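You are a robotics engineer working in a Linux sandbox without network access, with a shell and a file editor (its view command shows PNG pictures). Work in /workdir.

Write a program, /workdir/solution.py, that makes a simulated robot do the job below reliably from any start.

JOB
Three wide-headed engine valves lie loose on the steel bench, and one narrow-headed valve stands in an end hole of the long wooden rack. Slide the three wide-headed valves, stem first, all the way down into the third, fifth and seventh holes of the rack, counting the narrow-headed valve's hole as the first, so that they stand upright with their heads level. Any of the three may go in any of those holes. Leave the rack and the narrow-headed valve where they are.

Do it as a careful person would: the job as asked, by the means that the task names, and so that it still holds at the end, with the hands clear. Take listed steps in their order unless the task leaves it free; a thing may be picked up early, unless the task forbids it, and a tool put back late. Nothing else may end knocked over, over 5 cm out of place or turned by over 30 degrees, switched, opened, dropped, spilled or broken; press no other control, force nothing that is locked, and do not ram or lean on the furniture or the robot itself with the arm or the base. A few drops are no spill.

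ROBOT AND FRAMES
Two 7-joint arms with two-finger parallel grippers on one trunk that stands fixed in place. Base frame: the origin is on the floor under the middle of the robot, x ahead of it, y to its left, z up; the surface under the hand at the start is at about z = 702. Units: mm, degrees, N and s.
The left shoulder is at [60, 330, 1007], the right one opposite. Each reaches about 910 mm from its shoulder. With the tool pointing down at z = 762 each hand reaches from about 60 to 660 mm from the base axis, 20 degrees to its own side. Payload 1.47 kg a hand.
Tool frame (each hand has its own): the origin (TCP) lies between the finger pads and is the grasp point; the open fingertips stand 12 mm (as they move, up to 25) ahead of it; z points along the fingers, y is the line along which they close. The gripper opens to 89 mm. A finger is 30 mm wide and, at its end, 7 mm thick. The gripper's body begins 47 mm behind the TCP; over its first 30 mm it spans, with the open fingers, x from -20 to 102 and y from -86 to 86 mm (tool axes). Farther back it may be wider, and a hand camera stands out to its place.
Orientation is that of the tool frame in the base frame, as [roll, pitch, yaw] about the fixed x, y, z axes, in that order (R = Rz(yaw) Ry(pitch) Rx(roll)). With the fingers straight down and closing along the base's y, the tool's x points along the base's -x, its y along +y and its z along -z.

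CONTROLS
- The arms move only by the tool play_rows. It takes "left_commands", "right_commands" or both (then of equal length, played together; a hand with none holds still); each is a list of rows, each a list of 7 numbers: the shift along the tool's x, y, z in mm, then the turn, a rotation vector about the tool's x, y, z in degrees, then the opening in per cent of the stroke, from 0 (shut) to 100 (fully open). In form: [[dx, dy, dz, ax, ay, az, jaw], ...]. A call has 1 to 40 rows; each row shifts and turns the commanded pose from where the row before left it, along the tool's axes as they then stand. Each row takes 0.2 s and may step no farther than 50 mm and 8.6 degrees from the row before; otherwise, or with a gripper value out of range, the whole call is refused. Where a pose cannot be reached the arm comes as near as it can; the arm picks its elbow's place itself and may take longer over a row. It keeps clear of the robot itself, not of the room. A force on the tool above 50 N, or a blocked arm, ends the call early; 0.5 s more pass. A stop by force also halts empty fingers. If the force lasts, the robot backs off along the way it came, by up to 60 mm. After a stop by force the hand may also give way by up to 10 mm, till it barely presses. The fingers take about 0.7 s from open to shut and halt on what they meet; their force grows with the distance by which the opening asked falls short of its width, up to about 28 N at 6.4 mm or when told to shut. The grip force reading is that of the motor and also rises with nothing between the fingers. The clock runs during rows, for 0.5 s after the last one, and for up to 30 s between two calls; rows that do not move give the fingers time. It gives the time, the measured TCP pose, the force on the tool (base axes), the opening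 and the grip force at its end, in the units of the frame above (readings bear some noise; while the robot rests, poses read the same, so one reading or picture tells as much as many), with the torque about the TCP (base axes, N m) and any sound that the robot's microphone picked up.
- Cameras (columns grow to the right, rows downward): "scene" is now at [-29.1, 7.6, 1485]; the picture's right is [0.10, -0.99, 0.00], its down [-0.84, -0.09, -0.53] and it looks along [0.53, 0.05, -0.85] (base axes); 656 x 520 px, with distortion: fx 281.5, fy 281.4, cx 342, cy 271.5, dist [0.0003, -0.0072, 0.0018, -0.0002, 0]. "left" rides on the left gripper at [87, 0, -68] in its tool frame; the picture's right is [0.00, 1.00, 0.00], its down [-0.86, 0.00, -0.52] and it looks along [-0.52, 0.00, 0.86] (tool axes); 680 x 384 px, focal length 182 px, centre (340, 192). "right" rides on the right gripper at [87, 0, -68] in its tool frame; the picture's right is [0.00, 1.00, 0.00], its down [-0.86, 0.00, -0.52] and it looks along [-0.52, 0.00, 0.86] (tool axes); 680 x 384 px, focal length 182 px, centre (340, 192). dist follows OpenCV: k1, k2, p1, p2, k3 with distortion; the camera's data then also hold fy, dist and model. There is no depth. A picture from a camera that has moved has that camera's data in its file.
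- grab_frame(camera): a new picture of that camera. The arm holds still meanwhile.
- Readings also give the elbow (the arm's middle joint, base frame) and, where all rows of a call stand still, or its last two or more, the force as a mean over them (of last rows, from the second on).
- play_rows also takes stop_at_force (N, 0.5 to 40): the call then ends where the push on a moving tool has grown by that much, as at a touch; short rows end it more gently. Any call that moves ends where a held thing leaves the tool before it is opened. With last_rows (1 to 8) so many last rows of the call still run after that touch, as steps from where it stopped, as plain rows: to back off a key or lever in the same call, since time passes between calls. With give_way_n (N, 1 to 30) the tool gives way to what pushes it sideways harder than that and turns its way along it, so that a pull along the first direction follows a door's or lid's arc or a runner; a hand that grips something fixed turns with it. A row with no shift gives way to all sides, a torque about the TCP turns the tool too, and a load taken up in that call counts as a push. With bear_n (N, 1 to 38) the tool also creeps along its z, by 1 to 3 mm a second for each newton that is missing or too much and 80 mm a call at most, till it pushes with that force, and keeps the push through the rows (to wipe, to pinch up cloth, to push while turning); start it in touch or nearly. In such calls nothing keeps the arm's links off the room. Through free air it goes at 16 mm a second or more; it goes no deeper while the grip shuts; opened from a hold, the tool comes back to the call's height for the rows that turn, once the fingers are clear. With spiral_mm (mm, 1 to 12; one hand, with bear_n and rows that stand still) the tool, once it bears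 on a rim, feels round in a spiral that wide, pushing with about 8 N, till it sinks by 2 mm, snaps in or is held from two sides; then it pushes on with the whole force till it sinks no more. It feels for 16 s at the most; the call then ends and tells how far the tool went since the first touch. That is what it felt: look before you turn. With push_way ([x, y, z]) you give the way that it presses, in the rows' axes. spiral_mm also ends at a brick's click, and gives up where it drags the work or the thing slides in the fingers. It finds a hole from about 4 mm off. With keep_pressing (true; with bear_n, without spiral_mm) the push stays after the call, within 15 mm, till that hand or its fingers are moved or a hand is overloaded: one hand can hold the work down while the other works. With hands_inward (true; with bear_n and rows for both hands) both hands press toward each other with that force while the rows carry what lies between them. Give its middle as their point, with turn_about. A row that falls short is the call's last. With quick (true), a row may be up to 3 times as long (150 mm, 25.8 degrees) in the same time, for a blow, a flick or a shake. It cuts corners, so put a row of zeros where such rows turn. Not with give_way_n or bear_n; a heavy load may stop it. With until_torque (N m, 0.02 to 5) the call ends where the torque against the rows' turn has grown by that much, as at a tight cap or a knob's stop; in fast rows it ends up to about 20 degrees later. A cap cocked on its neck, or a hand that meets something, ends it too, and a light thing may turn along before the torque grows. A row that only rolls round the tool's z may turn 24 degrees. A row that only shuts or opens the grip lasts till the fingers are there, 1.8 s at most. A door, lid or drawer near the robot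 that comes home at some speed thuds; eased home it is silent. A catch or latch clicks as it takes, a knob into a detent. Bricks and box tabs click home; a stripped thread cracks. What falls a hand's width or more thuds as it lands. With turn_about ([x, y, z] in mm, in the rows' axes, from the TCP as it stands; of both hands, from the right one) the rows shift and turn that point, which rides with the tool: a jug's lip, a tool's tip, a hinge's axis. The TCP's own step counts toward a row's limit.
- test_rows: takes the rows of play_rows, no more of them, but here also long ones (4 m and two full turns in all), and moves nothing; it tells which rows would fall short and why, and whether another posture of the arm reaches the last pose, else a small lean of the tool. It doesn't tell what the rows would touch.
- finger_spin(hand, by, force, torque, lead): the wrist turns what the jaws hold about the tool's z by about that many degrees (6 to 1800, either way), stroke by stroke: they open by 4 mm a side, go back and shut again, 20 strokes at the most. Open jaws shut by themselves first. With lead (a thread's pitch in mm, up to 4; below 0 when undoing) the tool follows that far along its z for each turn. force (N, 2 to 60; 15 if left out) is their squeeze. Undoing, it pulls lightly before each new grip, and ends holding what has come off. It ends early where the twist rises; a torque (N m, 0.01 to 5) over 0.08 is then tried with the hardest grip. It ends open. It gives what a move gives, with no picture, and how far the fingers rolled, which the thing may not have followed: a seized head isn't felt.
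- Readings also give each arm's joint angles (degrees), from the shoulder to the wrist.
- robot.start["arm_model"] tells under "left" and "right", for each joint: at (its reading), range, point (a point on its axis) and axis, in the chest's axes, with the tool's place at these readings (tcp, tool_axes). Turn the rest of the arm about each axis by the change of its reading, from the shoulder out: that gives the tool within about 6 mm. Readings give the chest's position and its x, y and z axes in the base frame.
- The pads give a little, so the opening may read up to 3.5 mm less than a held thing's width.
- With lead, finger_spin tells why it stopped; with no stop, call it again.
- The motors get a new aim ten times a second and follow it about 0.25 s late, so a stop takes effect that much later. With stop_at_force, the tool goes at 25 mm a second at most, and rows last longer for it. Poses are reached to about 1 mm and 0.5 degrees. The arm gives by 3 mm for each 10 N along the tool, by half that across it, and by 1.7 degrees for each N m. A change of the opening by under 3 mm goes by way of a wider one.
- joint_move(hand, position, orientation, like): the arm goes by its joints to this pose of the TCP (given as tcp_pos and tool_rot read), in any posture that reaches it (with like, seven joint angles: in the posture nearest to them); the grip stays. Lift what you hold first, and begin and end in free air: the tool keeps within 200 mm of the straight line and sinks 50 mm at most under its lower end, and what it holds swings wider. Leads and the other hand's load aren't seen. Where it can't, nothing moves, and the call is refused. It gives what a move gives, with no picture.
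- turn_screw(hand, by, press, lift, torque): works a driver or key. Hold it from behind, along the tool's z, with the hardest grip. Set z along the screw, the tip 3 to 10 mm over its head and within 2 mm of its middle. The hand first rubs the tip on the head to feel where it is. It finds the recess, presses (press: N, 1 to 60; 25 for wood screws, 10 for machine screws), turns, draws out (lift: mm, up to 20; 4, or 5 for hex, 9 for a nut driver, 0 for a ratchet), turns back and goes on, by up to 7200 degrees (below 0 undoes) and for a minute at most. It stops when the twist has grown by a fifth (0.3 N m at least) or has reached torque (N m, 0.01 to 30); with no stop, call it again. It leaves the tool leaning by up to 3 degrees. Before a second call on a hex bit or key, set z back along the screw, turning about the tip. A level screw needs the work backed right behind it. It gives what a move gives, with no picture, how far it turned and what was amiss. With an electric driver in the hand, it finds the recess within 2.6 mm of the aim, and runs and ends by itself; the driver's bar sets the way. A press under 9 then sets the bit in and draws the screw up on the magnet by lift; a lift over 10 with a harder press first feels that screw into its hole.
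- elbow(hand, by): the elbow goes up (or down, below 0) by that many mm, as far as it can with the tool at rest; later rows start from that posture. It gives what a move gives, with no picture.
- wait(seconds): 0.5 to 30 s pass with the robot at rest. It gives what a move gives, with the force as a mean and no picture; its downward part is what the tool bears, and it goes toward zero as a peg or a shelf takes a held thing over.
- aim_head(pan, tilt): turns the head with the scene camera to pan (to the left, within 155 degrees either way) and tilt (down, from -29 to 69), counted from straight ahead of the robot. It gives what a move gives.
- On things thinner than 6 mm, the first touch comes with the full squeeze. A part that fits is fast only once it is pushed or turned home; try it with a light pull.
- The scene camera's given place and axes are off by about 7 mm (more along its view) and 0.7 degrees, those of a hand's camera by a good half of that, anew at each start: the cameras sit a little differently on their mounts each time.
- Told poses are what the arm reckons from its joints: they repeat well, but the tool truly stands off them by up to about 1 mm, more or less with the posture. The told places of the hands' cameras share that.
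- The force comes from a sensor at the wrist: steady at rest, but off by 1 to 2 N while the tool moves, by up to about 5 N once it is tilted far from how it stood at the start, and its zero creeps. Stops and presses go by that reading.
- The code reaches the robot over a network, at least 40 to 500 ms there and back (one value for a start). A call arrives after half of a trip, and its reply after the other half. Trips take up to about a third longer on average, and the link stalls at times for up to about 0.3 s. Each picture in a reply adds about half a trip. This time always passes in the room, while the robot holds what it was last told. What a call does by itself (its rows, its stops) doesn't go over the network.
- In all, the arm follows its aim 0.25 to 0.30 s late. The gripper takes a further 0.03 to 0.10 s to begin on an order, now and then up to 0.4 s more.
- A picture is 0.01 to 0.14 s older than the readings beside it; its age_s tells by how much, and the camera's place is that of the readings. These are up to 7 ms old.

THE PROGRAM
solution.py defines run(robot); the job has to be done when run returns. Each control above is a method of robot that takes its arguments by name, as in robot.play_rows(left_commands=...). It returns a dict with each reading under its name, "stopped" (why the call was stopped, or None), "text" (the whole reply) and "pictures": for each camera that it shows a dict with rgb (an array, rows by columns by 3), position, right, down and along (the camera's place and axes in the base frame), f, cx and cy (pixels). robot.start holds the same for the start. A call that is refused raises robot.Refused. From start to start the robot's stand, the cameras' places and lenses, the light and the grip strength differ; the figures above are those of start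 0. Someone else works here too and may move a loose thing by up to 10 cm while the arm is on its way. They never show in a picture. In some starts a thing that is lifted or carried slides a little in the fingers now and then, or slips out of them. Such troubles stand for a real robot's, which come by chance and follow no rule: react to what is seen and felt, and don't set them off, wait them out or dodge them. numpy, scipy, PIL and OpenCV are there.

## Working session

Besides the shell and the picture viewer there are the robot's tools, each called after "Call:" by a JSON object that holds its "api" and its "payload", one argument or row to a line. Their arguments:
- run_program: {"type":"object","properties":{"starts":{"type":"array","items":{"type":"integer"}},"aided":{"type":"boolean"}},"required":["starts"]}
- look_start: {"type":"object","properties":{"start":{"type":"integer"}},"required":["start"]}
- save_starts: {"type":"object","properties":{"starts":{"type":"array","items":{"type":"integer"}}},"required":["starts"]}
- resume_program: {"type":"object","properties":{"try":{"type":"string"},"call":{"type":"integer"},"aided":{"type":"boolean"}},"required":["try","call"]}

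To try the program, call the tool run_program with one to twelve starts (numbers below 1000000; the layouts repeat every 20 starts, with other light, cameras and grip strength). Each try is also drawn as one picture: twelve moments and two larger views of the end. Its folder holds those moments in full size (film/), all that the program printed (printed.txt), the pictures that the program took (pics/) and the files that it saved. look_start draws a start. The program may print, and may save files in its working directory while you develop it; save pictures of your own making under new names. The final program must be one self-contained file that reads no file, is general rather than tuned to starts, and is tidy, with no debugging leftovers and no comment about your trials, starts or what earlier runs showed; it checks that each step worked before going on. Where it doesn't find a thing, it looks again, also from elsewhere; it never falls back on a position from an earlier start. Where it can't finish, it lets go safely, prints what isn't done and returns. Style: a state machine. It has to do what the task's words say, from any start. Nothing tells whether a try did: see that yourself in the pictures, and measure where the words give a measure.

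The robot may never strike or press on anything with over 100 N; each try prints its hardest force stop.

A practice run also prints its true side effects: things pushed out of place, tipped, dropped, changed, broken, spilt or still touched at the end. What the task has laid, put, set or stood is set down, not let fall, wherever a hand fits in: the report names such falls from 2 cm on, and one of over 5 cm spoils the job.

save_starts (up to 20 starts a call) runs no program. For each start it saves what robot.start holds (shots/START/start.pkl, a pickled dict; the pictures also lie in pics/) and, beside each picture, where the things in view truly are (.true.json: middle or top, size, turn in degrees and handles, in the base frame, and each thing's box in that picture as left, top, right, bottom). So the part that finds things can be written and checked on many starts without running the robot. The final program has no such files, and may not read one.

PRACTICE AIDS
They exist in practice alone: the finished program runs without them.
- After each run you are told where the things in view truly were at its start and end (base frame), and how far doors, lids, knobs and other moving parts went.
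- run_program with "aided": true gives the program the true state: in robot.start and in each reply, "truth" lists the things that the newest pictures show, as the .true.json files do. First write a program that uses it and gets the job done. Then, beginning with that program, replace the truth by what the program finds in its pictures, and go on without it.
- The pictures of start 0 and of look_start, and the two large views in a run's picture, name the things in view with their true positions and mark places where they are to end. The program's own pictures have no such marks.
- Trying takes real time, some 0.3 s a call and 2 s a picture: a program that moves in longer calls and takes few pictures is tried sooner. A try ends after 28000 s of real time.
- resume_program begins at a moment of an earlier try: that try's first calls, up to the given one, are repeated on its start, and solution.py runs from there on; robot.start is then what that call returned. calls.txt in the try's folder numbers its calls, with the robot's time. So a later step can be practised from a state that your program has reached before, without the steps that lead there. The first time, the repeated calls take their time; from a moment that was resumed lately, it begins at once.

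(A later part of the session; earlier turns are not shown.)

```bash
cd /workdir; ls; ls dev dev/src; wc -l dev/src/*.py
```

```text
dev
pics
runs
shots
solution.py
start0
dev:
base.py
brief.py
build.sh
e1.py
e2.py
e3.py
e4.py
e5.py
kin.py
lib.py
mont.py
slips.py
src
t_held.py
t_kin.py
t_kin2.py
t_lying.py
t_rack.py
t_rel.py
t_stand.py
tail_dev.py
v_lying.py
x_release.py

dev/src:
10_head.py
20_view.py
30_rack.py
40_lying.py
50_upright.py
60_arm.py
70_plan.py
80_job.py
  182 dev/src/10_head.py
  165 dev/src/20_view.py
  107 dev/src/30_rack.py
  118 dev/src/40_lying.py
  121 dev/src/50_upright.py
  136 dev/src/60_arm.py
  123 dev/src/70_plan.py
  376 dev/src/80_job.py
 1328 total
```

```bash
cd /workdir/dev; cat src/10_head.py src/60_arm.py
```

```text
"""Stand three loose inlet valves in holes 3, 5 and 7 of a wooden rack.

A hand grips a lying valve by the stem, just under the head, turns it upright
close over the bench and carries it with the head above level fingers. The
hand's camera then shows head, tip and hole in one picture, by which the tip is
steered into the hole. Units: mm, degrees, N; places are in the base frame.
"""
from dataclasses import dataclass, replace
from enum import Enum, auto
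from functools import cached_property
from itertools import islice, product

import cv2
import numpy as np
from scipy.ndimage import map_coordinates
from scipy.optimize import least_squares
from scipy.spatial.transform import Rotation

# The parts.
BENCH_Z = 702.0
RACK_SIZE = np.array([385.0, 60.0, 50.0])
HOLE_COUNT, HOLE_PITCH, HOLE_DEPTH = 8, 48.0, 42.0
WANTED_HOLES = (3, 5, 7)
VALVE_LENGTH, STEM_RADIUS, HEAD_RADIUS = 131.0, 3.5, 20.0
FACE_RADIUS, NARROW_FACE_RADIUS = 19.0, 16.0
LYING_TILT = 82.7
UP = np.array([0.0, 0.0, 1.0])


# ---------------------------------------------------------------- geometry

def unit(vector):
    vector = np.asarray(vector, float)
    return vector / np.linalg.norm(vector, axis=-1, keepdims=True)


def direction(heading, tilt=90.0):
    """Unit vector that leans from straight down by `tilt` toward `heading`."""
    heading, tilt = np.radians(heading), np.radians(tilt)
    return np.array([np.sin(tilt) * np.cos(heading), np.sin(tilt) * np.sin(heading),
                     -np.cos(tilt)])


def heading_of(vector):
    return np.degrees(np.arctan2(vector[1], vector[0]))


def wrapped(angle):
    return (angle + 180.0) % 360.0 - 180.0


def turn(rotation_vector):
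    return Rotation.from_rotvec(rotation_vector, degrees=True).as_matrix()


def turn_of(matrix):
    return Rotation.from_matrix(matrix).as_rotvec(degrees=True)


def square_to(axis):
    """Two unit vectors square to `axis` and to each other."""
    first = unit(np.cross(axis, UP if abs(axis[2]) < 0.9 else [1.0, 0.0, 0.0]))
    return first, np.cross(axis, first)


def circle(centre, axis, radius, count):
    first, second = square_to(axis)
    angles = np.linspace(0, 2 * np.pi, count, endpoint=False)[:, None]
    return centre + radius * (np.cos(angles) * first + np.sin(angles) * second)


@dataclass
class Pose:
    """A frame: its origin, and its axes as columns."""
    origin: np.ndarray
    axes: np.ndarray

    def to_base(self, points):
        return np.asarray(points) @ self.axes.T + self.origin

    def to_local(self, points):
        return (np.asarray(points) - self.origin) @ self.axes

    def shifted(self, shift):
        return Pose(self.origin + shift, self.axes)

    def is_near(self, other, distance, angle):
        return (np.linalg.norm(self.origin - other.origin) < distance
                and np.linalg.norm(turn_of(self.axes.T @ other.axes)) < angle)


@dataclass(eq=False)
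class Valve:
    """A valve, by the middle of its face and the direction of its stem."""
    face: np.ndarray
    axis: np.ndarray

    @classmethod
    def lying(cls, middle, heading, bench):
        axis = direction(heading, LYING_TILT)
        height = bench + STEM_RADIUS - axis[2] * VALVE_LENGTH / 2
        return cls(np.array([middle[0], middle[1], height]) - axis * VALVE_LENGTH / 2, axis)

    def at(self, distance):
        return self.face + np.multiply.outer(distance, self.axis)

    @property
    def tip(self):
        return self.at(VALVE_LENGTH)

    @property
    def middle(self):
        return self.at(VALVE_LENGTH / 2)

    @property
    def heading(self):
        return heading_of(self.axis)

    @property
    def tilt(self):
        return np.degrees(np.arccos(np.clip(-self.axis[2], -1, 1)))

    def to_base(self, pose):
        return Valve(pose.to_base(self.face), pose.axes @ self.axis)

    def to_local(self, pose):
        return Valve(pose.to_local(self.face), self.axis @ pose.axes)

    def surface(self):
        """Points spread over the valve."""
        return np.vstack([circle(self.at(1.5), self.axis, HEAD_RADIUS, 12),
                          self.at(np.linspace(10, VALVE_LENGTH, 16))])

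    def distance(self, points):
        """Distance of points from the valve, taken as a disc and a rod."""
        offset = points - self.face
        along = offset @ self.axis
        radial = np.linalg.norm(offset - along[..., None] * self.axis, axis=-1)
        gaps = [np.hypot(np.maximum(np.maximum(-along, along - length), 0),
                         np.maximum(radial - radius, 0))
                for length, radius in ((5, HEAD_RADIUS), (12, 11), (VALVE_LENGTH, STEM_RADIUS))]
        return np.min(gaps, axis=0)


@dataclass
class Rack:
    """The rack; `heading` is the direction in which its holes are counted."""
    x: float
    y: float
    heading: float
    bench: float = BENCH_Z

    @property
    def pose(self):
        return Pose(np.array([self.x, self.y, self.bench + RACK_SIZE[2] / 2]),
                    turn(UP * self.heading))

    @property
    def top(self):
        return self.bench + RACK_SIZE[2]

    @property
    def front(self):
        """Level direction from the rack toward the robot's side of it."""
        side = direction(self.heading + 90)
        return side if side[0] < 0 else -side

    def hole(self, number):
        """The middle of a hole's mouth."""
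        along = (number - (HOLE_COUNT + 1) / 2) * HOLE_PITCH
        return self.pose.to_base([along, 0, RACK_SIZE[2] / 2])

    def seated(self, number):
        """A valve that stands all the way down in a hole."""
        return Valve(self.hole(number) + UP * (VALVE_LENGTH - HOLE_DEPTH), -UP)

    def corners(self):
        return self.pose.to_base(np.array(list(product((-0.5, 0.5), repeat=3))) * RACK_SIZE)

    def distance(self, points):
        outside = np.abs(self.pose.to_local(points)) - RACK_SIZE / 2
        return np.linalg.norm(np.maximum(outside, 0), axis=-1) + np.minimum(outside.max(-1), 0)


# ---------------------------------------------------------------- the arms

SHOULDER = np.array([60.0, 330.0, 1007.0])
WRIST_BEHIND = 255.0
CAMERA_AT = np.array([87.0, 0.0, -68.0])
FINGERS_AHEAD = 25.0
FULL_OPENING = 89.0
TRAVEL_HEIGHT = 265.0


class Trouble(Exception):
    """A step didn't work."""


def hold_axes(heading, pitch=0.0, roll=0.0):
    """Tool axes for a stem that points toward `heading`, with the camera on the head's side.
    At pitch 0 the fingers point down, at 90 they are level and the camera is on top."""
    x, z = -direction(heading, 90 - pitch), direction(heading + 180, pitch)
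    return np.column_stack([x, np.cross(z, x), z]) @ turn([roll, 0, 0])


def hand_points(opening):
    """Points spread over fingers, links, body, camera and wrist, in the tool frame."""
    pad, links = opening / 2, 62 + 0.27 * opening
    slabs = [(z, -15, 15, pad, pad + thickness) for z, thickness in
             ((FINGERS_AHEAD, 7), (17, 9), (9, 11), (0, 13), (-8, 15), (-16, 18), (-24, 23))]
    slabs += [(-30, -18, 18, pad, pad + 30), (-36, -18, 18, pad, links - 10),
              (-47, -20, 20, 0, links), (-47, 20, 102, 0, 46), (-77, -20, 102, 0, 46)]
    slabs += [(z, -45, 45, 0, links) for z in (-90, -120)]
    slabs += [(z, -50, 50, 0, 50) for z in (-160, -200, -240)]

    def spread(low, high):
        return np.linspace(low, high, int((high - low) / 11) + 2)

    half = np.vstack([grid_of(spread(x0, x1), spread(y0, y1), [z]) for z, x0, x1, y0, y1 in slabs])
    return np.vstack([half, half * (1, -1, 1)])


class Arm:
    """One arm with its gripper and camera."""

    def __init__(self, robot, side):
        self.robot, self.side = robot, side
        self.sign = 1 if side == "left" else -1
        self.reading = robot.start
        self.jaw = 100.0
        self.mount = None

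    @property
    def pose(self):
        turned = Rotation.from_euler("xyz", self.reading[f"{self.side}_tool_rot"], degrees=True)
        return Pose(np.array(self.reading[f"{self.side}_tcp_pos"], float), turned.as_matrix())

    @property
    def opening(self):
        return self.reading[f"{self.side}_opening"]

    @property
    def holds(self):
        return self.jaw == 0 and self.opening > 4

    def look(self):
        picture = self.robot.grab_frame(camera=self.side)["pictures"][self.side]
        return View(picture, np.zeros(6) if self.mount is None else self.mount, self.opening)

    def rows(self, poses, steps, swing):
        """Rows that lead through the poses, toward each in steps of at most that length."""
        rows, last = [], self.pose
        for pose, step in zip(poses, np.broadcast_to(steps, len(poses))):
            shift, rotation = pose.origin - last.origin, turn_of(last.axes.T @ pose.axes)
            count = int(max(np.linalg.norm(shift) / step, np.linalg.norm(rotation) / swing)) + 1
            for done in range(count):
                axes = last.axes @ turn(rotation * done / count)
                rows.append([*(shift @ axes / count).tolist(), *(rotation / count).tolist(),
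                             self.jaw])
            last = pose
        return rows

    def play(self, rows, **options):
        self.reading = self.robot.play_rows(**{f"{self.side}_commands": rows}, **options)
        return self.reading["stopped"]

    def still_rows(self, count):
        return [[0, 0, 0, 0, 0, 0, self.jaw]] * count

    def follow(self, poses, steps=30.0, touch=None):
        """Go through the poses. With `touch`, stop at that force and tell whether it came."""
        held = self.holds
        rows = self.rows(poses, steps, 8.4) + self.still_rows(2)
        options = {"stop_at_force": touch} if touch else {}
        for first in range(0, len(rows), 40):
            stopped = self.play(rows[first:first + 40], **options)
            if held and not self.holds:
                raise Trouble("the valve slipped out of the fingers")
            if stopped and touch:
                self.play(self.still_rows(2))
                return True
            if stopped:
                raise Trouble("the arm was stopped on its way")
        if not self.pose.is_near(poses[-1], 6, 3):
            raise Trouble("the arm fell short of its aim")
        return False

    def reaches(self, poses):
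        """Whether the arm can go through the poses from its present posture."""
        rows = self.rows(poses, np.inf, np.inf)
        answer = self.robot.test_rows(**{f"{self.side}_commands": rows})
        return "fall short" not in answer["text"]

    def travel(self, pose):
        """Go to a pose high over the bench, in the arm's natural posture."""
        wrist = wrapped(self.sign * heading_of(-pose.axes[:, 0]) - 140)
        angles = Rotation.from_matrix(pose.axes).as_euler("xyz", degrees=True)
        self.reading = self.robot.joint_move(
            hand=self.side, position=pose.origin.tolist(), orientation=angles.tolist(),
            like=[50, 10, 10, 120, 0, 60, float(np.clip(wrist, -170, 170))])
        self.play(self.still_rows(1))
        if not self.pose.is_near(pose, 8, 4):
            raise Trouble("the arm fell short of its aim")

    def rise(self, bench):
        """Go straight up to the height for travel."""
        lacking = bench + TRAVEL_HEIGHT - self.pose.origin[2]
        if lacking > 10:
            self.follow([self.pose.shifted(UP * lacking)], 40)

    def park(self, bench):
        self.rise(bench)
        self.travel(Pose(np.array([400, self.sign * 430, bench + TRAVEL_HEIGHT + 35]),
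                         hold_axes(0)))

    def grip(self, jaw, rows=2):
        self.jaw = float(jaw)
        self.play(self.still_rows(rows))
```

```bash
cd /workdir/dev; cat src/70_plan.py src/80_job.py
```

```text
# ---------------------------------------------------------------- planning the hand's way

GRIP_AT = 36.0  # From the face: clear of the neck, and near the valve's centre of mass.
GRASP_JAW = 36.0
LOW_CLEARANCE = 17.0  # Of the valve over the bench while it is turned.
HOVER = 25.0  # Of the tip over the rack.
BEFORE_RACK = 110.0  # How far from the holes a valve is turned upright.
LOOK_HEIGHT = 75.0  # Over the grasp, for the last look.
BACK_OFF = 55.0


@dataclass
class Grasp:
    """How the hand takes a lying valve."""
    valve: Valve
    heading: float
    roll: float
    jaw: float
    pose: Pose

    @classmethod
    def of(cls, valve, bench, roll, jaw):
        axes = hold_axes(valve.heading, 0, roll)
        pose = Pose(valve.at(GRIP_AT), axes)
        lowest = pose.to_base(hand_points(jaw / 100 * FULL_OPENING))[:, 2].min()
        return cls(valve, valve.heading, roll, jaw,
                   pose.shifted(axes[:, 2] * (bench + 1.5 - lowest) / axes[2, 2]))

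    @property
    def held(self):
        return self.valve.to_local(self.pose)

    def above(self, distance):
        return self.pose.shifted(-self.pose.axes[:, 2] * distance)


def raising_path(grasp, swing, spot, bench):
    """Poses that swing a gripped valve round close over the bench and, as its head comes
    to face the rack, pitch it upright over `spot`."""
    held = grasp.held
    start, points = grasp.valve.at(GRIP_AT), held.surface()
    total = max(abs(swing) + 29, 126)
    poses = []
    for left in np.linspace(total, 0, int(total / 6.5) + 2):
        swung = min((total - left) / (total - 29), 1)
        axes = hold_axes(grasp.heading + swing * swung, LYING_TILT * max(1 - left / 126, 0),
                         grasp.roll * (1 - swung))
        place = spot + (start - spot) * min(left / min(total, 155), 1)
        origin = place - axes @ held.at(GRIP_AT)
        origin[2] = bench + LOW_CLEARANCE - (points @ axes[2]).min()
        poses.append(Pose(origin, axes))
    return poses


def upright_at(tool, held, tip):
    """The tool pose, turned least from `tool`, in which a held valve is upright on `tip`."""
    axis = tool.axes @ held.axis
    axes = turn(unit(np.cross(axis, -UP) + 1e-12) * held.to_base(tool).tilt) @ tool.axes
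    return Pose(tip - axes @ held.tip, axes)


def carrying_path(tool, held, rack, number):
    """Poses that take an upright valve up, along the rack and in over a hole."""
    over = rack.hole(number) + UP * HOVER
    start = np.append(tool.to_base(held.tip)[:2], over[2])
    before = over + rack.front * ((start - over) @ rack.front)
    return [upright_at(tool, held, tip) for tip in (start, before, over)]


def backed_off(tool):
    return tool.shifted(-unit(tool.axes[:, 2] * (1, 1, 0)) * BACK_OFF)


def clearance(points, poses, obstacles):
    """Least distance from the obstacles of points that ride with the tool."""
    cloud = np.vstack([pose.to_base(points) for pose in poses])
    return min(obstacle.distance(cloud).min() for obstacle in obstacles)


def find_grasp(valve, bench, obstacles):
    """The plainest grasp for which the hand has room, or None."""
    for roll, jaw in ((0, GRASP_JAW), (0, 24), (12, 22), (-12, 22), (22, 20), (-22, 20)):
        grasp = Grasp.of(valve, bench, roll, jaw)
        way_down = [grasp.above(distance) for distance in range(0, 150, 12)]
        if clearance(hand_points(jaw / 100 * FULL_OPENING), way_down, obstacles) > 4:
            return grasp
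    return None


def turns_by_ease(grasp, rack, sign):
    """Swings and spots for turning a valve upright, the easiest for that arm first."""
    along = direction(rack.heading)
    beside = (grasp.valve.at(GRIP_AT) - rack.pose.origin) @ along
    options = []
    for slant, shift, ahead, long_way in product((15, 25, 0), (0, -50, 50, -100, 100),
                                                 (BEFORE_RACK, 80), (False, True)):
        heading = heading_of(rack.front) - sign * slant
        swing = wrapped(heading - grasp.heading)
        swing -= long_way * np.sign(swing) * 360
        spot = rack.pose.origin + ahead * rack.front + np.clip(beside + shift, -200, 200) * along
        wrist = spot + UP * 120 + direction(heading) * WRIST_BEHIND
        cramped = max(360 - np.linalg.norm(wrist - SHOULDER * (1, sign, 1)), 0)
        if -170 < sign * swing < 230:
            cost = (abs(swing) / 10 + abs(slant - 15) / 2 + abs(shift) / 12
                    + (BEFORE_RACK - ahead) / 4 + cramped / 3)
            options.append((cost, swing, spot))
    return [option[1:] for option in sorted(options, key=lambda option: option[0])]


def free_ways(grasp, rack, number, sign, obstacles):
    """Ways from a grasp to the valve's seat on which nothing is touched. Each is the
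    raising path, and the poses by which to test the arm's reach."""
    hand, valve = hand_points(2 * STEM_RADIUS), grasp.held.surface()
    least = min(clearance(valve, [grasp.pose], obstacles) - 1, 5)
    for swing, spot in turns_by_ease(grasp, rack, sign):
        path = raising_path(grasp, swing, spot, rack.bench)
        carry = carrying_path(path[-1], grasp.held, rack, number)
        seat = carry[-1].shifted(-UP * (HOVER + HOLE_DEPTH))
        if (clearance(valve, path, obstacles) > least
                and clearance(hand, [*path, *carry, seat], obstacles) > 4):
            yield path, [grasp.pose, *path[::2], path[-1], *carry, seat, backed_off(seat)]


# ---------------------------------------------------------------- the job

class State(Enum):
    LOCATE = auto()  # Find the rack roughly.
    CALIBRATE = auto()  # Measure the rack and the working hand's camera from three sides.
    SURVEY = auto()  # See which holes are filled and where valves lie.
    CHOOSE = auto()  # Pick a valve, a hole and an arm.
    INSPECT = auto()  # Look at the valve from close by and plan its way.
    GRASP = auto()
    RAISE = auto()  # Turn the valve upright.
    CARRY = auto()
    ALIGN = auto()  # Steer the tip over the hole.
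    INSERT = auto()
    RELEASE = auto()
    RESEAT = auto()  # Take up a valve that leans in its hole.
    RECOVER = auto()  # Set down what is held and get clear.
    FINISH = auto()


class Job:
    MOST_TROUBLES = 14

    def __init__(self, robot):
        self.robot = robot
        self.arms = [Arm(robot, "left"), Arm(robot, "right")]
        self.arm = None
        self.rack = None
        self.filled = set()
        self.lying = []
        self.passed_over = []  # Arms and valves for which no way was found.
        self.valve = self.number = self.grasp = self.path = None
        self.held = self.mouth = None
        self.misses = self.reseats = 0
        self.troubles = []

    def run(self):
        handlers = {
            State.LOCATE: self.locate, State.CALIBRATE: self.calibrate,
            State.SURVEY: self.survey, State.CHOOSE: self.choose, State.INSPECT: self.inspect,
            State.GRASP: self.take, State.RAISE: self.turn_upright, State.CARRY: self.carry,
            State.ALIGN: self.align, State.INSERT: self.insert, State.RELEASE: self.release,
            State.RESEAT: self.reseat, State.RECOVER: self.recover}
        state = State.LOCATE
        while state is not State.FINISH:
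            try:
                state = handlers[state]()
            except (Trouble, self.robot.Refused) as trouble:
                self.troubles.append(str(trouble))
                hopeless = len(self.troubles) > self.MOST_TROUBLES + 2
                state = State.FINISH if hopeless else State.RECOVER
        self.finish()

    @property
    def bench(self):
        return self.rack.bench if self.rack else BENCH_Z

    @property
    def open_holes(self):
        return [number for number in WANTED_HOLES if number not in self.filled]

    def obstacles(self, but):
        standing = [self.rack.seated(number) for number in (1, *self.filled)]
        return [self.rack, *standing, *(valve for valve in self.lying if valve is not but)]

    # Looking round.

    def locate(self):
        for pan in (None, 0, 35, -35):
            if pan is not None:
                self.robot.aim_head(pan=pan, tilt=55)
            view = View(self.robot.grab_frame(camera="scene")["pictures"]["scene"])
            self.rack = spot_rack(view, BENCH_Z)
            if self.rack:
                self.arm = min(self.arms, key=lambda arm: arm.sign * self.rack.y)
                return State.CALIBRATE
            if pan is None:
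                for arm in self.arms:
                    arm.park(BENCH_Z)
        raise Trouble("the rack is nowhere to be seen")

    def look_from(self, ahead, aside, swing, pitch=0.0):
        """A picture from that far before the rack's middle and toward the arm's own side,
        with the hand swung round from facing the rack."""
        front, sign = self.rack.front, self.arm.sign
        axes = hold_axes(heading_of(-front) + sign * swing, pitch)
        camera = self.rack.pose.origin + ahead * front + sign * aside * np.cross(front, UP)
        origin = np.append((camera - axes @ CAMERA_AT)[:2], self.bench + TRAVEL_HEIGHT)
        self.arm.travel(Pose(origin, axes))
        return self.arm.look()

    def calibrate(self):
        for arm in self.arms:
            if arm is not self.arm:
                arm.park(self.bench)
        self.arm.rise(self.bench)
        self.arm.grip(100)
        aside = 25 * (len(self.troubles) % 3)
        views = [self.look_from(130, aside, 0)]
        self.rack = spot_rack(views[0], self.bench) or self.rack
        views += [self.look_from(20, -30, 90, 25), self.look_from(0, aside, 180)]
        fit = fit_rack(views, self.rack, np.zeros(6))
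        if not fit:
            self.rack = None
            raise Trouble("the rack could not be measured")
        rack, mount = fit
        first, last = (max(face_over(view, rack, number, NARROW_FACE_RADIUS) for view in views)
                       for number in (1, HOLE_COUNT))
        if abs(first - last) < 0.2:
            self.rack = None
            raise Trouble("the narrow-headed valve was not seen")
        self.rack = rack if first > last else replace(rack, heading=rack.heading + 180)
        self.arm.mount = mount
        return State.SURVEY

    def follow_rack(self, view):
        """Take note if the picture shows the rack in another place."""
        fit = fit_rack([view], self.rack)
        if not fit:
            rough = spot_rack(view, self.bench)
            fit = rough and fit_rack([view], rough)
        if fit:
            rack = fit[0]
            if abs(wrapped(rack.heading - self.rack.heading)) > 90:
                rack = replace(rack, heading=rack.heading + 180)
            if any(np.linalg.norm(rack.hole(n) - self.rack.hole(n)) > 4 for n in WANTED_HOLES):
                self.rack = rack

    def survey(self):
        self.filled, self.lying = set(), []
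        for viewpoint in ((-5, 0, 180), (140, 0, 0), (10, 220, 180), (10, -220, 180),
                          (0, 100, 0), (0, -100, 0)):
            try:
                view = self.look_from(*viewpoint)
            except self.robot.Refused:
                continue
            self.follow_rack(view)
            self.filled |= {n for n in WANTED_HOLES if face_over(view, self.rack, n) > 0.55}
            if self.open_holes:
                self.lying += [valve for valve in find_lying(view, self.rack)
                               if not any(same_stem(valve, known) for known in self.lying)]
            if len(self.lying) >= len(self.open_holes):
                break
        return State.CHOOSE

    def choose(self):
        if not self.open_holes:
            return State.FINISH

        def effort(option):
            """A level hand has most room when it works across the body."""
            arm, number, valve = option
            hole = self.rack.hole(number)
            return (arm.sign * hole[1] > 35, arm is not self.arm, arm.sign * hole[1],
                    arm.sign * valve.middle[1])

        for arm, number, valve in sorted(product(self.arms, self.open_holes, self.lying),
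                                         key=effort):
            if any(other is arm and same_stem(valve, known) for other, known in self.passed_over):
                continue
            self.valve, self.number = valve, number
            self.grasp = find_grasp(valve, self.bench, self.obstacles(valve))
            if self.grasp and arm is self.arm:
                return State.INSPECT
            if self.grasp:
                self.arm = arm
                return State.CALIBRATE
        self.troubles.append("no loose valve was found that a hand can take")
        return State.FINISH

    # Taking a valve.

    def pass_over(self):
        self.passed_over.append((self.arm, self.valve))
        self.arm.rise(self.bench)
        return State.CHOOSE

    def inspect(self):
        arm = self.arm
        arm.grip(self.grasp.jaw)
        try:
            arm.travel(self.grasp.above(self.bench + TRAVEL_HEIGHT - self.grasp.pose.origin[2]))
        except self.robot.Refused:
            return self.pass_over()
        for _ in range(3):
            if not arm.reaches([self.grasp.above(LOOK_HEIGHT), self.grasp.pose]):
                return self.pass_over()
            arm.follow([self.grasp.above(LOOK_HEIGHT)], 35)
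            seen = [valve for valve in find_lying(arm.look(), self.rack)
                    if np.linalg.norm(valve.middle - self.valve.middle) < 30
                    and valve.axis @ self.valve.axis > 0.9]
            if not seen:
                raise Trouble("the valve is no longer where it was seen")
            self.lying = [seen[0] if valve is self.valve else valve for valve in self.lying]
            self.valve = seen[0]
            self.grasp = find_grasp(self.valve, self.bench, self.obstacles(self.valve))
            if self.grasp is None:
                return self.pass_over()
            if arm.pose.is_near(self.grasp.above(LOOK_HEIGHT), 10, 8):
                break
        ways = free_ways(self.grasp, self.rack, self.number, arm.sign, self.obstacles(self.valve))
        self.path = next((path for path, test in islice(ways, 16) if arm.reaches(test)), None)
        return State.GRASP if self.path else self.pass_over()

    def take(self):
        arm, grasp = self.arm, self.grasp
        arm.jaw = grasp.jaw
        arm.follow([grasp.above(45)])
        if arm.follow([grasp.above(6), grasp.pose], [5, 2], touch=4):
            if not arm.pose.is_near(grasp.pose, 7, 4):
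                raise Trouble("the fingers met something on their way down")
            arm.follow([arm.pose.shifted(UP * 3.5)])
        shifts = grid_of(np.arange(-8, 8.1), np.arange(-8, 8.1), np.arange(-3, 3.1))
        score, valve = match_face(arm.look(), self.valve, shifts @ grasp.pose.axes.T)
        if score < 0.45:
            raise Trouble("the valve is not between the fingers")
        self.shut_on(valve.to_local(arm.pose))
        self.misses = self.reseats = 0
        self.lying = [other for other in self.lying if other is not self.valve]
        return State.RAISE

    def shut_on(self, valve):
        """Shut the fingers on a valve, given in the tool frame; they draw it to their middle."""
        self.arm.grip(0)
        self.held = Valve(valve.face * (1, 0, 1), unit(valve.axis * (1, 0, 1)))
        if not 5 < self.arm.opening < 11:
            self.arm.grip(GRASP_JAW + 20)
            raise Trouble("the fingers did not shut on the stem")

    def turn_upright(self):
        self.arm.follow(self.path)
        return State.CARRY

    # Putting it in.

    def see_held(self, view):
        """Measure the valve in the fingers anew. None if the picture doesn't show it."""
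        tool = self.arm.pose
        valve = find_held(view, tool, self.held.to_base(tool))
        if valve:
            self.held = valve.to_local(tool)
        return valve

    def carry(self):
        for _ in range(3):
            view = self.arm.look()
            if self.see_held(view):
                self.follow_rack(view)
                self.arm.follow(carrying_path(self.arm.pose, self.held, self.rack, self.number))
                return State.ALIGN
            self.arm.follow([self.arm.pose.shifted(UP * 15 + self.rack.front * 8)])
        raise Trouble("the valve could not be seen in the fingers")

    def align(self):
        arm = self.arm
        for attempt in range(7):
            view = arm.look()
            valve = self.see_held(view)
            self.mouth = find_hole(view, self.rack.hole(self.number))
            if valve is None or self.mouth is None:
                # From higher up and farther back, the tip hides less and has another ground.
                self.follow_rack(view)
                tip = self.rack.hole(self.number) + UP * (HOVER + 8) - self.rack.front * attempt
            elif np.linalg.norm((valve.tip - self.mouth)[:2]) < 1.2 and valve.tilt < 1.2:
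                return State.INSERT
            else:
                tip = self.mouth + UP * HOVER
            arm.follow([upright_at(arm.pose, self.held, tip)], 10)
        raise Trouble("the tip could not be brought over the hole")

    def see_in_hole(self, guess):
        """The valve whose stem enters the hole, measured by its face; or None."""
        view = self.arm.look()
        shifts = grid_of(np.arange(-9, 9.1, 1.5), np.arange(-9, 9.1, 1.5), np.arange(-21, 13, 1.5))
        score, valve = match_face(view, guess, shifts)
        if score < 0.5:
            return None
        return fit_valve(view, valve, lambda valve: np.cross(self.mouth - valve.face, valve.axis))

    def depth_of(self, valve):
        return self.mouth[2] - valve.tip[2]

    def insert(self):
        arm = self.arm
        depths, steps = (-6, 4, HOLE_DEPTH - 6, HOLE_DEPTH + 6), (4, 2, 4, 1.5)
        for force in (4, 6, 8):
            reached = self.depth_of(self.held.to_base(arm.pose))
            legs = [(upright_at(arm.pose, self.held, self.mouth - UP * depth), step)
                    for depth, step in zip(depths, steps) if depth > reached + 1]
            if legs:
                arm.follow(*zip(*legs), touch=force)
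            valve = self.see_in_hole(self.held.to_base(arm.pose))
            if valve is None:
                break
            if self.depth_of(valve) > HOLE_DEPTH - 4:
                self.held = valve.to_local(arm.pose)
                return State.RELEASE
            if self.depth_of(valve) < 5:
                break
            self.held = valve.to_local(arm.pose)
        self.lift_out()
        self.misses += 1
        if self.misses > 4:
            raise Trouble("the stem did not go down the hole")
        return State.ALIGN

    def lift_out(self):
        """Lift the held valve till its tip is over the rack."""
        lacking = self.rack.top + HOVER - self.arm.pose.to_base(self.held.tip)[2]
        if lacking > 0:
            self.arm.follow([self.arm.pose.shifted(UP * lacking)], 8)

    def release(self):
        arm = self.arm
        arm.grip(12, rows=6)  # The valve settles between fingers that are barely open.
        arm.grip(GRASP_JAW, rows=4)
        valve = self.see_in_hole(self.held.to_base(arm.pose))
        seated = valve is not None and self.depth_of(valve) > HOLE_DEPTH - 4
        if seated and valve.tilt > 1.9 and self.reseats < 3:
            self.held = valve.to_local(arm.pose)
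            return State.RESEAT
        self.held = None
        arm.follow([backed_off(arm.pose)], 15)
        arm.rise(self.bench)
        if not seated:
            raise Trouble("the valve was not seen standing in its hole")
        self.passed_over = []
        return State.SURVEY

    def reseat(self):
        """Take a valve that has tipped against its hole's wall, to put it in anew."""
        arm = self.arm
        self.reseats += 1
        shift = (self.held.at(GRIP_AT) - self.grasp.held.at(GRIP_AT)) * (1, 0, 1)
        arm.follow([arm.pose.shifted(arm.pose.axes @ shift)], 3)
        self.shut_on(Valve(self.held.face - shift, self.held.axis))
        self.lift_out()
        return State.ALIGN

    # Getting out of trouble.

    def lay_down(self):
        """Take the held valve back the way it came, and lay it on the bench."""
        arm = self.arm
        if self.rack.distance(arm.pose.origin * (1, 1, 0) + UP * self.rack.top) < 30:
            self.lift_out()
            arm.follow([arm.pose.shifted(self.rack.front * BEFORE_RACK)])
        nearest = min(range(len(self.path)), key=lambda index: np.linalg.norm(
            turn_of(arm.pose.axes.T @ self.path[index].axes)))
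        arm.follow([self.path[nearest].shifted(UP * 15), *self.path[nearest::-1]])
        arm.follow([self.grasp.pose], 2, touch=4)
        arm.grip(self.grasp.jaw)

    def recover(self):
        arm = self.arm
        if arm:
            if arm.holds:
                self.lay_down()
            arm.rise(self.bench)
        if len(self.troubles) > self.MOST_TROUBLES:
            return State.FINISH
        if self.rack is None:
            return State.LOCATE
        return State.CALIBRATE if arm.mount is None else State.SURVEY

    def finish(self):
        if self.open_holes:
            numbers = ", ".join(map(str, self.open_holes))
            print(f"Not done: no valve stands in hole {numbers}; {self.troubles[-1]}.")
        else:
            print("Done: the three wide-headed valves stand in holes 3, 5 and 7.")


def run(robot):
    Job(robot).run()
```

```bash
cd /workdir/dev; cat src/20_view.py src/30_rack.py
```

```text
# ---------------------------------------------------------------- pictures

EDGE_BINS = 18
CROSS = cv2.getStructuringElement(cv2.MORPH_CROSS, (3, 3))


class View:
    """A picture with its camera. `mount` corrects the camera's told place: a shift
    and a turn in its own axes. `opening` is that of the fingers in a hand's picture."""

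    def __init__(self, picture, mount=np.zeros(6), opening=None):
        self.rgb = picture["rgb"].astype(np.float32)
        self.grey = self.rgb.mean(axis=2)
        axes = np.column_stack([picture["right"], picture["down"], picture["along"]])
        self.told = Pose(np.array(picture["position"], float),
                         Rotation.from_matrix(axes).as_matrix())
        self.focal = np.array([picture["f"], picture.get("fy", picture["f"])], float)
        self.centre = np.array([picture["cx"], picture["cy"]], float)
        self.distortion = np.array(picture.get("dist", np.zeros(5)), float)
        self.set_mount(mount)
        self.clear = self.clear_of_hand(opening)
        self.wood = self.wood_colour()

    def set_mount(self, mount):
        self.pose = Pose(self.told.to_base(mount[:3]), self.told.axes @ turn(mount[3:]))

    def clear_of_hand(self, opening):
        """1 where the picture isn't covered by the hand that carries the camera."""
        clear = np.ones(self.grey.shape, np.uint8)
        if opening is not None:
            gap, tip = opening * 0.85, 203 + opening * 0.2
            finger = np.array([(gap - 6, tip), (gap + 22, tip), (gap * 1.2 + 42, 265),
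                               (gap * 1.1 + 80, 300), (gap * 1.1 + 175, 330), (gap * 1.1 + 190, 400),
                               (0, 400), (0, 330), (gap * 1.2 - 12, 330)])
            for side in (-1, 1):
                outline = finger * (side, 1) + (self.centre[0], 0)
                cv2.fillPoly(clear, [outline.astype(np.int32)], 0)
        return clear

    @cached_property
    def wooden(self):
        return (self.wood > 0.4 * self.grey + 5).astype(np.float32)

    def wood_colour(self):
        """Red over blue, with the picture's grey as zero."""
        red, blue = self.rgb[..., 0], self.rgb[..., 2]
        lit = (self.grey > 60) & (self.grey < 235) & (np.abs(red - blue) < 0.3 * self.grey)
        cast = np.median(red[lit] / blue[lit]) if lit.any() else 1.0
        return red - cast * blue

    @cached_property
    def shade(self):
        """Brightness on a scale on which equal contrasts make equal steps."""
        return blurred(np.log(self.grey + 20), 0.7)

    @cached_property
    def edges(self):
        """For each direction of the normal, how plainly each pixel lies on an edge."""
        slope = slope_of(self.shade)
        return np.array([cv2.dilate(np.abs(edge_strength(slope, heading, 0.045)), CROSS)
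                         for heading in np.arange(EDGE_BINS) * 180 / EDGE_BINS])

    @cached_property
    def smooth(self):
        strong = np.linalg.norm(slope_of(self.shade), axis=-1) > 0.055
        return cv2.dilate(strong.astype(np.uint8), CROSS) == 0

    @cached_property
    def bare(self):
        """1 where the picture is smooth and about as bright as most of it: bare bench."""
        usual = np.median(self.shade[self.smooth & (self.clear > 0)])
        return (self.smooth & (self.shade > usual - 0.4)).astype(np.float32)

    def edge_evidence(self, pixels, normals):
        """From 0 to 1: an edge with that normal is there; 0.3 where the hand hides it."""
        bins = np.round(np.arctan2(normals[:, 1], normals[:, 0]) / np.pi * EDGE_BINS)
        columns, rows = np.moveaxis(np.round(pixels).astype(int), -1, 0)
        height, width = self.grey.shape
        found = self.edges[bins.astype(int) % EDGE_BINS,
                           rows.clip(0, height - 1), columns.clip(0, width - 1)]
        return np.where(self.shows(pixels), found, 0.3)

    def project(self, points):
        local = self.pose.to_local(points)
        flat = local[..., :2] / np.maximum(local[..., 2:], 1.0)
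        if self.distortion.any():
            k1, k2, p1, p2, k3 = self.distortion
            x, y = flat[..., 0], flat[..., 1]
            r2 = np.minimum(x * x + y * y, 3.0)
            radial = 1 + r2 * (k1 + r2 * (k2 + r2 * k3))
            flat = np.stack([x * radial + 2 * p1 * x * y + p2 * (r2 + 2 * x * x),
                             y * radial + 2 * p2 * x * y + p1 * (r2 + 2 * y * y)], axis=-1)
        return flat * self.focal + self.centre

    def at_height(self, pixel, height):
        """Where a pixel's line of sight meets a level (for a hand's camera)."""
        ray = self.pose.axes @ np.append((np.asarray(pixel) - self.centre) / self.focal, 1)
        return self.pose.origin + ray * (height - self.pose.origin[2]) / ray[2]

    def shows(self, pixels):
        return sample(self.clear, pixels, order=0, mode="constant") > 0

    def top_view(self, image, low, high, height, cell):
        """An image as seen from above on a level; its rows run along x. Also gives
        which cells are in sight, and their places."""
        xs, ys = (np.arange(low[i], high[i], cell) for i in (0, 1))
        places = np.stack(np.meshgrid(xs, ys, [height], indexing="ij"), axis=-1)[:, :, 0]
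        pixels = self.project(places)
        return sample(image, pixels), self.shows(pixels), places


def sample(image, pixels, order=1, mode="nearest"):
    pixels = np.asarray(pixels, float)
    flat = pixels.reshape(-1, 2)
    values = map_coordinates(image, [flat[:, 1], flat[:, 0]], order=order, mode=mode)
    return values.reshape(pixels.shape[:-1])


def blurred(image, sigma):
    return cv2.GaussianBlur(image, (0, 0), sigma)


def square_grid(count, cell):
    """Offsets of the cells of a square that reaches `count` cells from its middle."""
    steps = np.arange(-count, count + 1) * cell
    return np.stack(np.meshgrid(steps, steps, indexing="ij"), axis=-1)


def slope_of(image):
    return np.stack(np.gradient(image)[::-1], axis=-1)


def edge_strength(slope, heading, full):
    """From -1 to 1: how plainly an image falls or rises toward `heading`, and only so."""
    across = slope @ direction(heading)[:2]
    along = slope @ direction(heading + 90)[:2]
    strength = np.clip((np.abs(across) - 1.5 * np.abs(along)) / full * 1.3 - 0.3, 0, 1)
    return (np.sign(across) * strength).astype(np.float32)


def normals_of(tangents):
    return unit(np.stack([tangents[..., 1], -tangents[..., 0]], axis=-1) + 1e-9)


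def outward(ring):
    """Outward normals of a closed convex line of pixels."""
    normals = normals_of(np.roll(ring, -1, axis=0) - np.roll(ring, 1, axis=0))
    return normals * np.sign(np.sum(normals * (ring - ring.mean(axis=0))))


def steepest_rise(image, pixels, normals, reach):
    """Along each normal: the pixel where the image rises most steeply, and how steeply."""
    steps = np.arange(-reach, reach + 0.01, 0.25)
    lines = pixels[:, None] + steps[:, None] * normals[:, None]
    rise = (sample(image, lines + 0.75 * normals[:, None])
            - sample(image, lines - 0.75 * normals[:, None]))
    peak = rise.argmax(axis=1)
    strength = rise.max(axis=1)
    near = np.abs(steps - steps[peak][:, None]) <= 2
    weight = np.maximum(rise - 0.6 * strength[:, None], 0) * near + 1e-9
    offset = (weight * steps).sum(axis=1) / weight.sum(axis=1)
    inside = (peak > 0) & (peak < len(steps) - 1)
    return pixels + offset[:, None] * normals, strength * inside


# ---------------------------------------------------------------- finding the rack

SEARCH_LOW, SEARCH_HIGH = np.array([150.0, -620.0]), np.array([900.0, 620.0])


def spot_rack(view, bench):
    """Rough place of a wood-coloured bar of the rack's size, or None."""
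    cell = 5.0
    top, seen, places = view.top_view(view.wooden, SEARCH_LOW, SEARCH_HIGH, bench + 35, cell)
    top = np.where(seen, top, 0.3).astype(np.float32)
    offsets = square_grid(48, cell)
    best, rack = 0.55, None
    for heading in range(0, 180, 3):
        along = np.abs(offsets @ direction(heading)[:2]) - RACK_SIZE[0] / 2
        across = np.abs(offsets @ direction(heading + 90)[:2]) - RACK_SIZE[1] / 2
        gap = np.maximum(along, across)
        inside, around = gap < 0, (gap > 15) & (gap < 45)
        kernel = (inside / inside.sum() - around / around.sum()).astype(np.float32)
        score = cv2.filter2D(top, -1, kernel, borderType=cv2.BORDER_CONSTANT)
        peak = np.unravel_index(score.argmax(), score.shape)
        if score[peak] > best:
            best, rack = score[peak], Rack(*places[peak][:2], heading, bench)
    return rack


def rack_outline(view, rack):
    """Points of the rack's outline in its own frame, and their normals in the picture."""
    half = RACK_SIZE / 2
    eye = rack.pose.to_local(view.pose.origin)
    points, normals = [], []
    for axis, signs in product(range(3), product((-1, 1), repeat=2)):
        others = [i for i in range(3) if i != axis]
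        facing = np.array(signs) * eye[others] > half[others]
        if facing[0] == facing[1]:
            continue
        line = np.zeros((int(RACK_SIZE[axis] / (8 if axis == 0 else 3)), 3))
        line[:, others] = np.array(signs) * half[others]
        line[:, axis] = np.linspace(4 - half[axis], half[axis] - 4, len(line))
        pixels = view.project(rack.pose.to_base(line))
        normal = normals_of(pixels[-1] - pixels[0])
        normal *= np.sign(normal @ (pixels.mean(axis=0) - view.project(rack.pose.origin)))
        points.append(line)
        normals.append(np.tile(normal, (len(line), 1)))
    return np.vstack(points), np.vstack(normals)


def rack_edges(view, rack, reach):
    """Where the wood ends near the rack's outline: own points, pixels and normals."""
    points, normals = rack_outline(view, rack)
    pixels = view.project(rack.pose.to_base(points))
    wood = blurred(view.wood, 0.7)
    found, strength = steepest_rise(-wood, pixels, normals, reach)
    inner, outer = sample(wood, found - 3 * normals), sample(wood, found + 3 * normals)
    inner_grey = sample(view.grey, found - 3 * normals)
    good = (view.shows(found + 3 * normals) & view.shows(found - 3 * normals)
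            & (inner > 0.35 * inner_grey + 4) & (outer < 0.35 * inner) & (strength > 0.2 * inner))
    return points[good], found[good], normals[good]


def fit_rack(views, rack, mount=None, reaches=(14, 7, 3, 3)):
    """Fit the rack to its outline in the views. Given a mount, that of their camera and
    the bench's height are fitted as well. Returns the rack and the mount, or None."""
    values = np.array([rack.x, rack.y, rack.heading])
    expected, spread = values, np.array([30.0, 30.0, 10.0])
    if mount is not None:
        values = np.concatenate([values, [rack.bench], mount])
        expected = np.concatenate([expected, [BENCH_Z], np.zeros(6)])
        spread = np.concatenate([spread, [1.0], [2.5] * 3, [0.2] * 3])

    def model(values):
        if mount is None:
            return Rack(*values, rack.bench)
        for view in views:
            view.set_mount(values[4:])
        return Rack(*values[:4])

    def misses(values, edges):
        pose = model(values).pose
        return np.concatenate([np.sum((view.project(pose.to_base(points)) - found) * normals, 1)
                               for view, (points, found, normals) in zip(views, edges)])

    def costs(values, edges, scale):
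        miss = misses(values, edges)
        robust = np.sign(miss) * scale * np.sqrt(np.log1p((miss / scale) ** 2))
        return np.concatenate([robust, (values - expected) / spread])

    for reach in reaches:
        edges = [rack_edges(view, model(values), reach) for view in views]
        if sum(len(points) for points, _, _ in edges) < 30:
            return None
        values = least_squares(costs, values, args=(edges, reach / 5)).x
    close = np.abs(misses(values, edges)) < 1.2
    points = np.vstack([points for points, _, _ in edges])[close]
    at_ends = np.abs(points[:, 0]) > RACK_SIZE[0] / 2 - 1
    if close.sum() < 35 * len(views) or at_ends.sum() < 8 or close.mean() < 0.7:
        return None
    return model(values), values[4:]


def rack_shadow(view, rack, margin):
    """1 where the rack, widened by `margin` pixels, covers the picture."""
    covered = np.zeros(view.grey.shape, np.uint8)
    corners = np.clip(view.project(rack.corners()), -3000, 3000).astype(np.int32)
    cv2.fillConvexPoly(covered, cv2.convexHull(corners), 1)
    return cv2.dilate(covered, np.ones((2 * margin + 1,) * 2, np.uint8))
```

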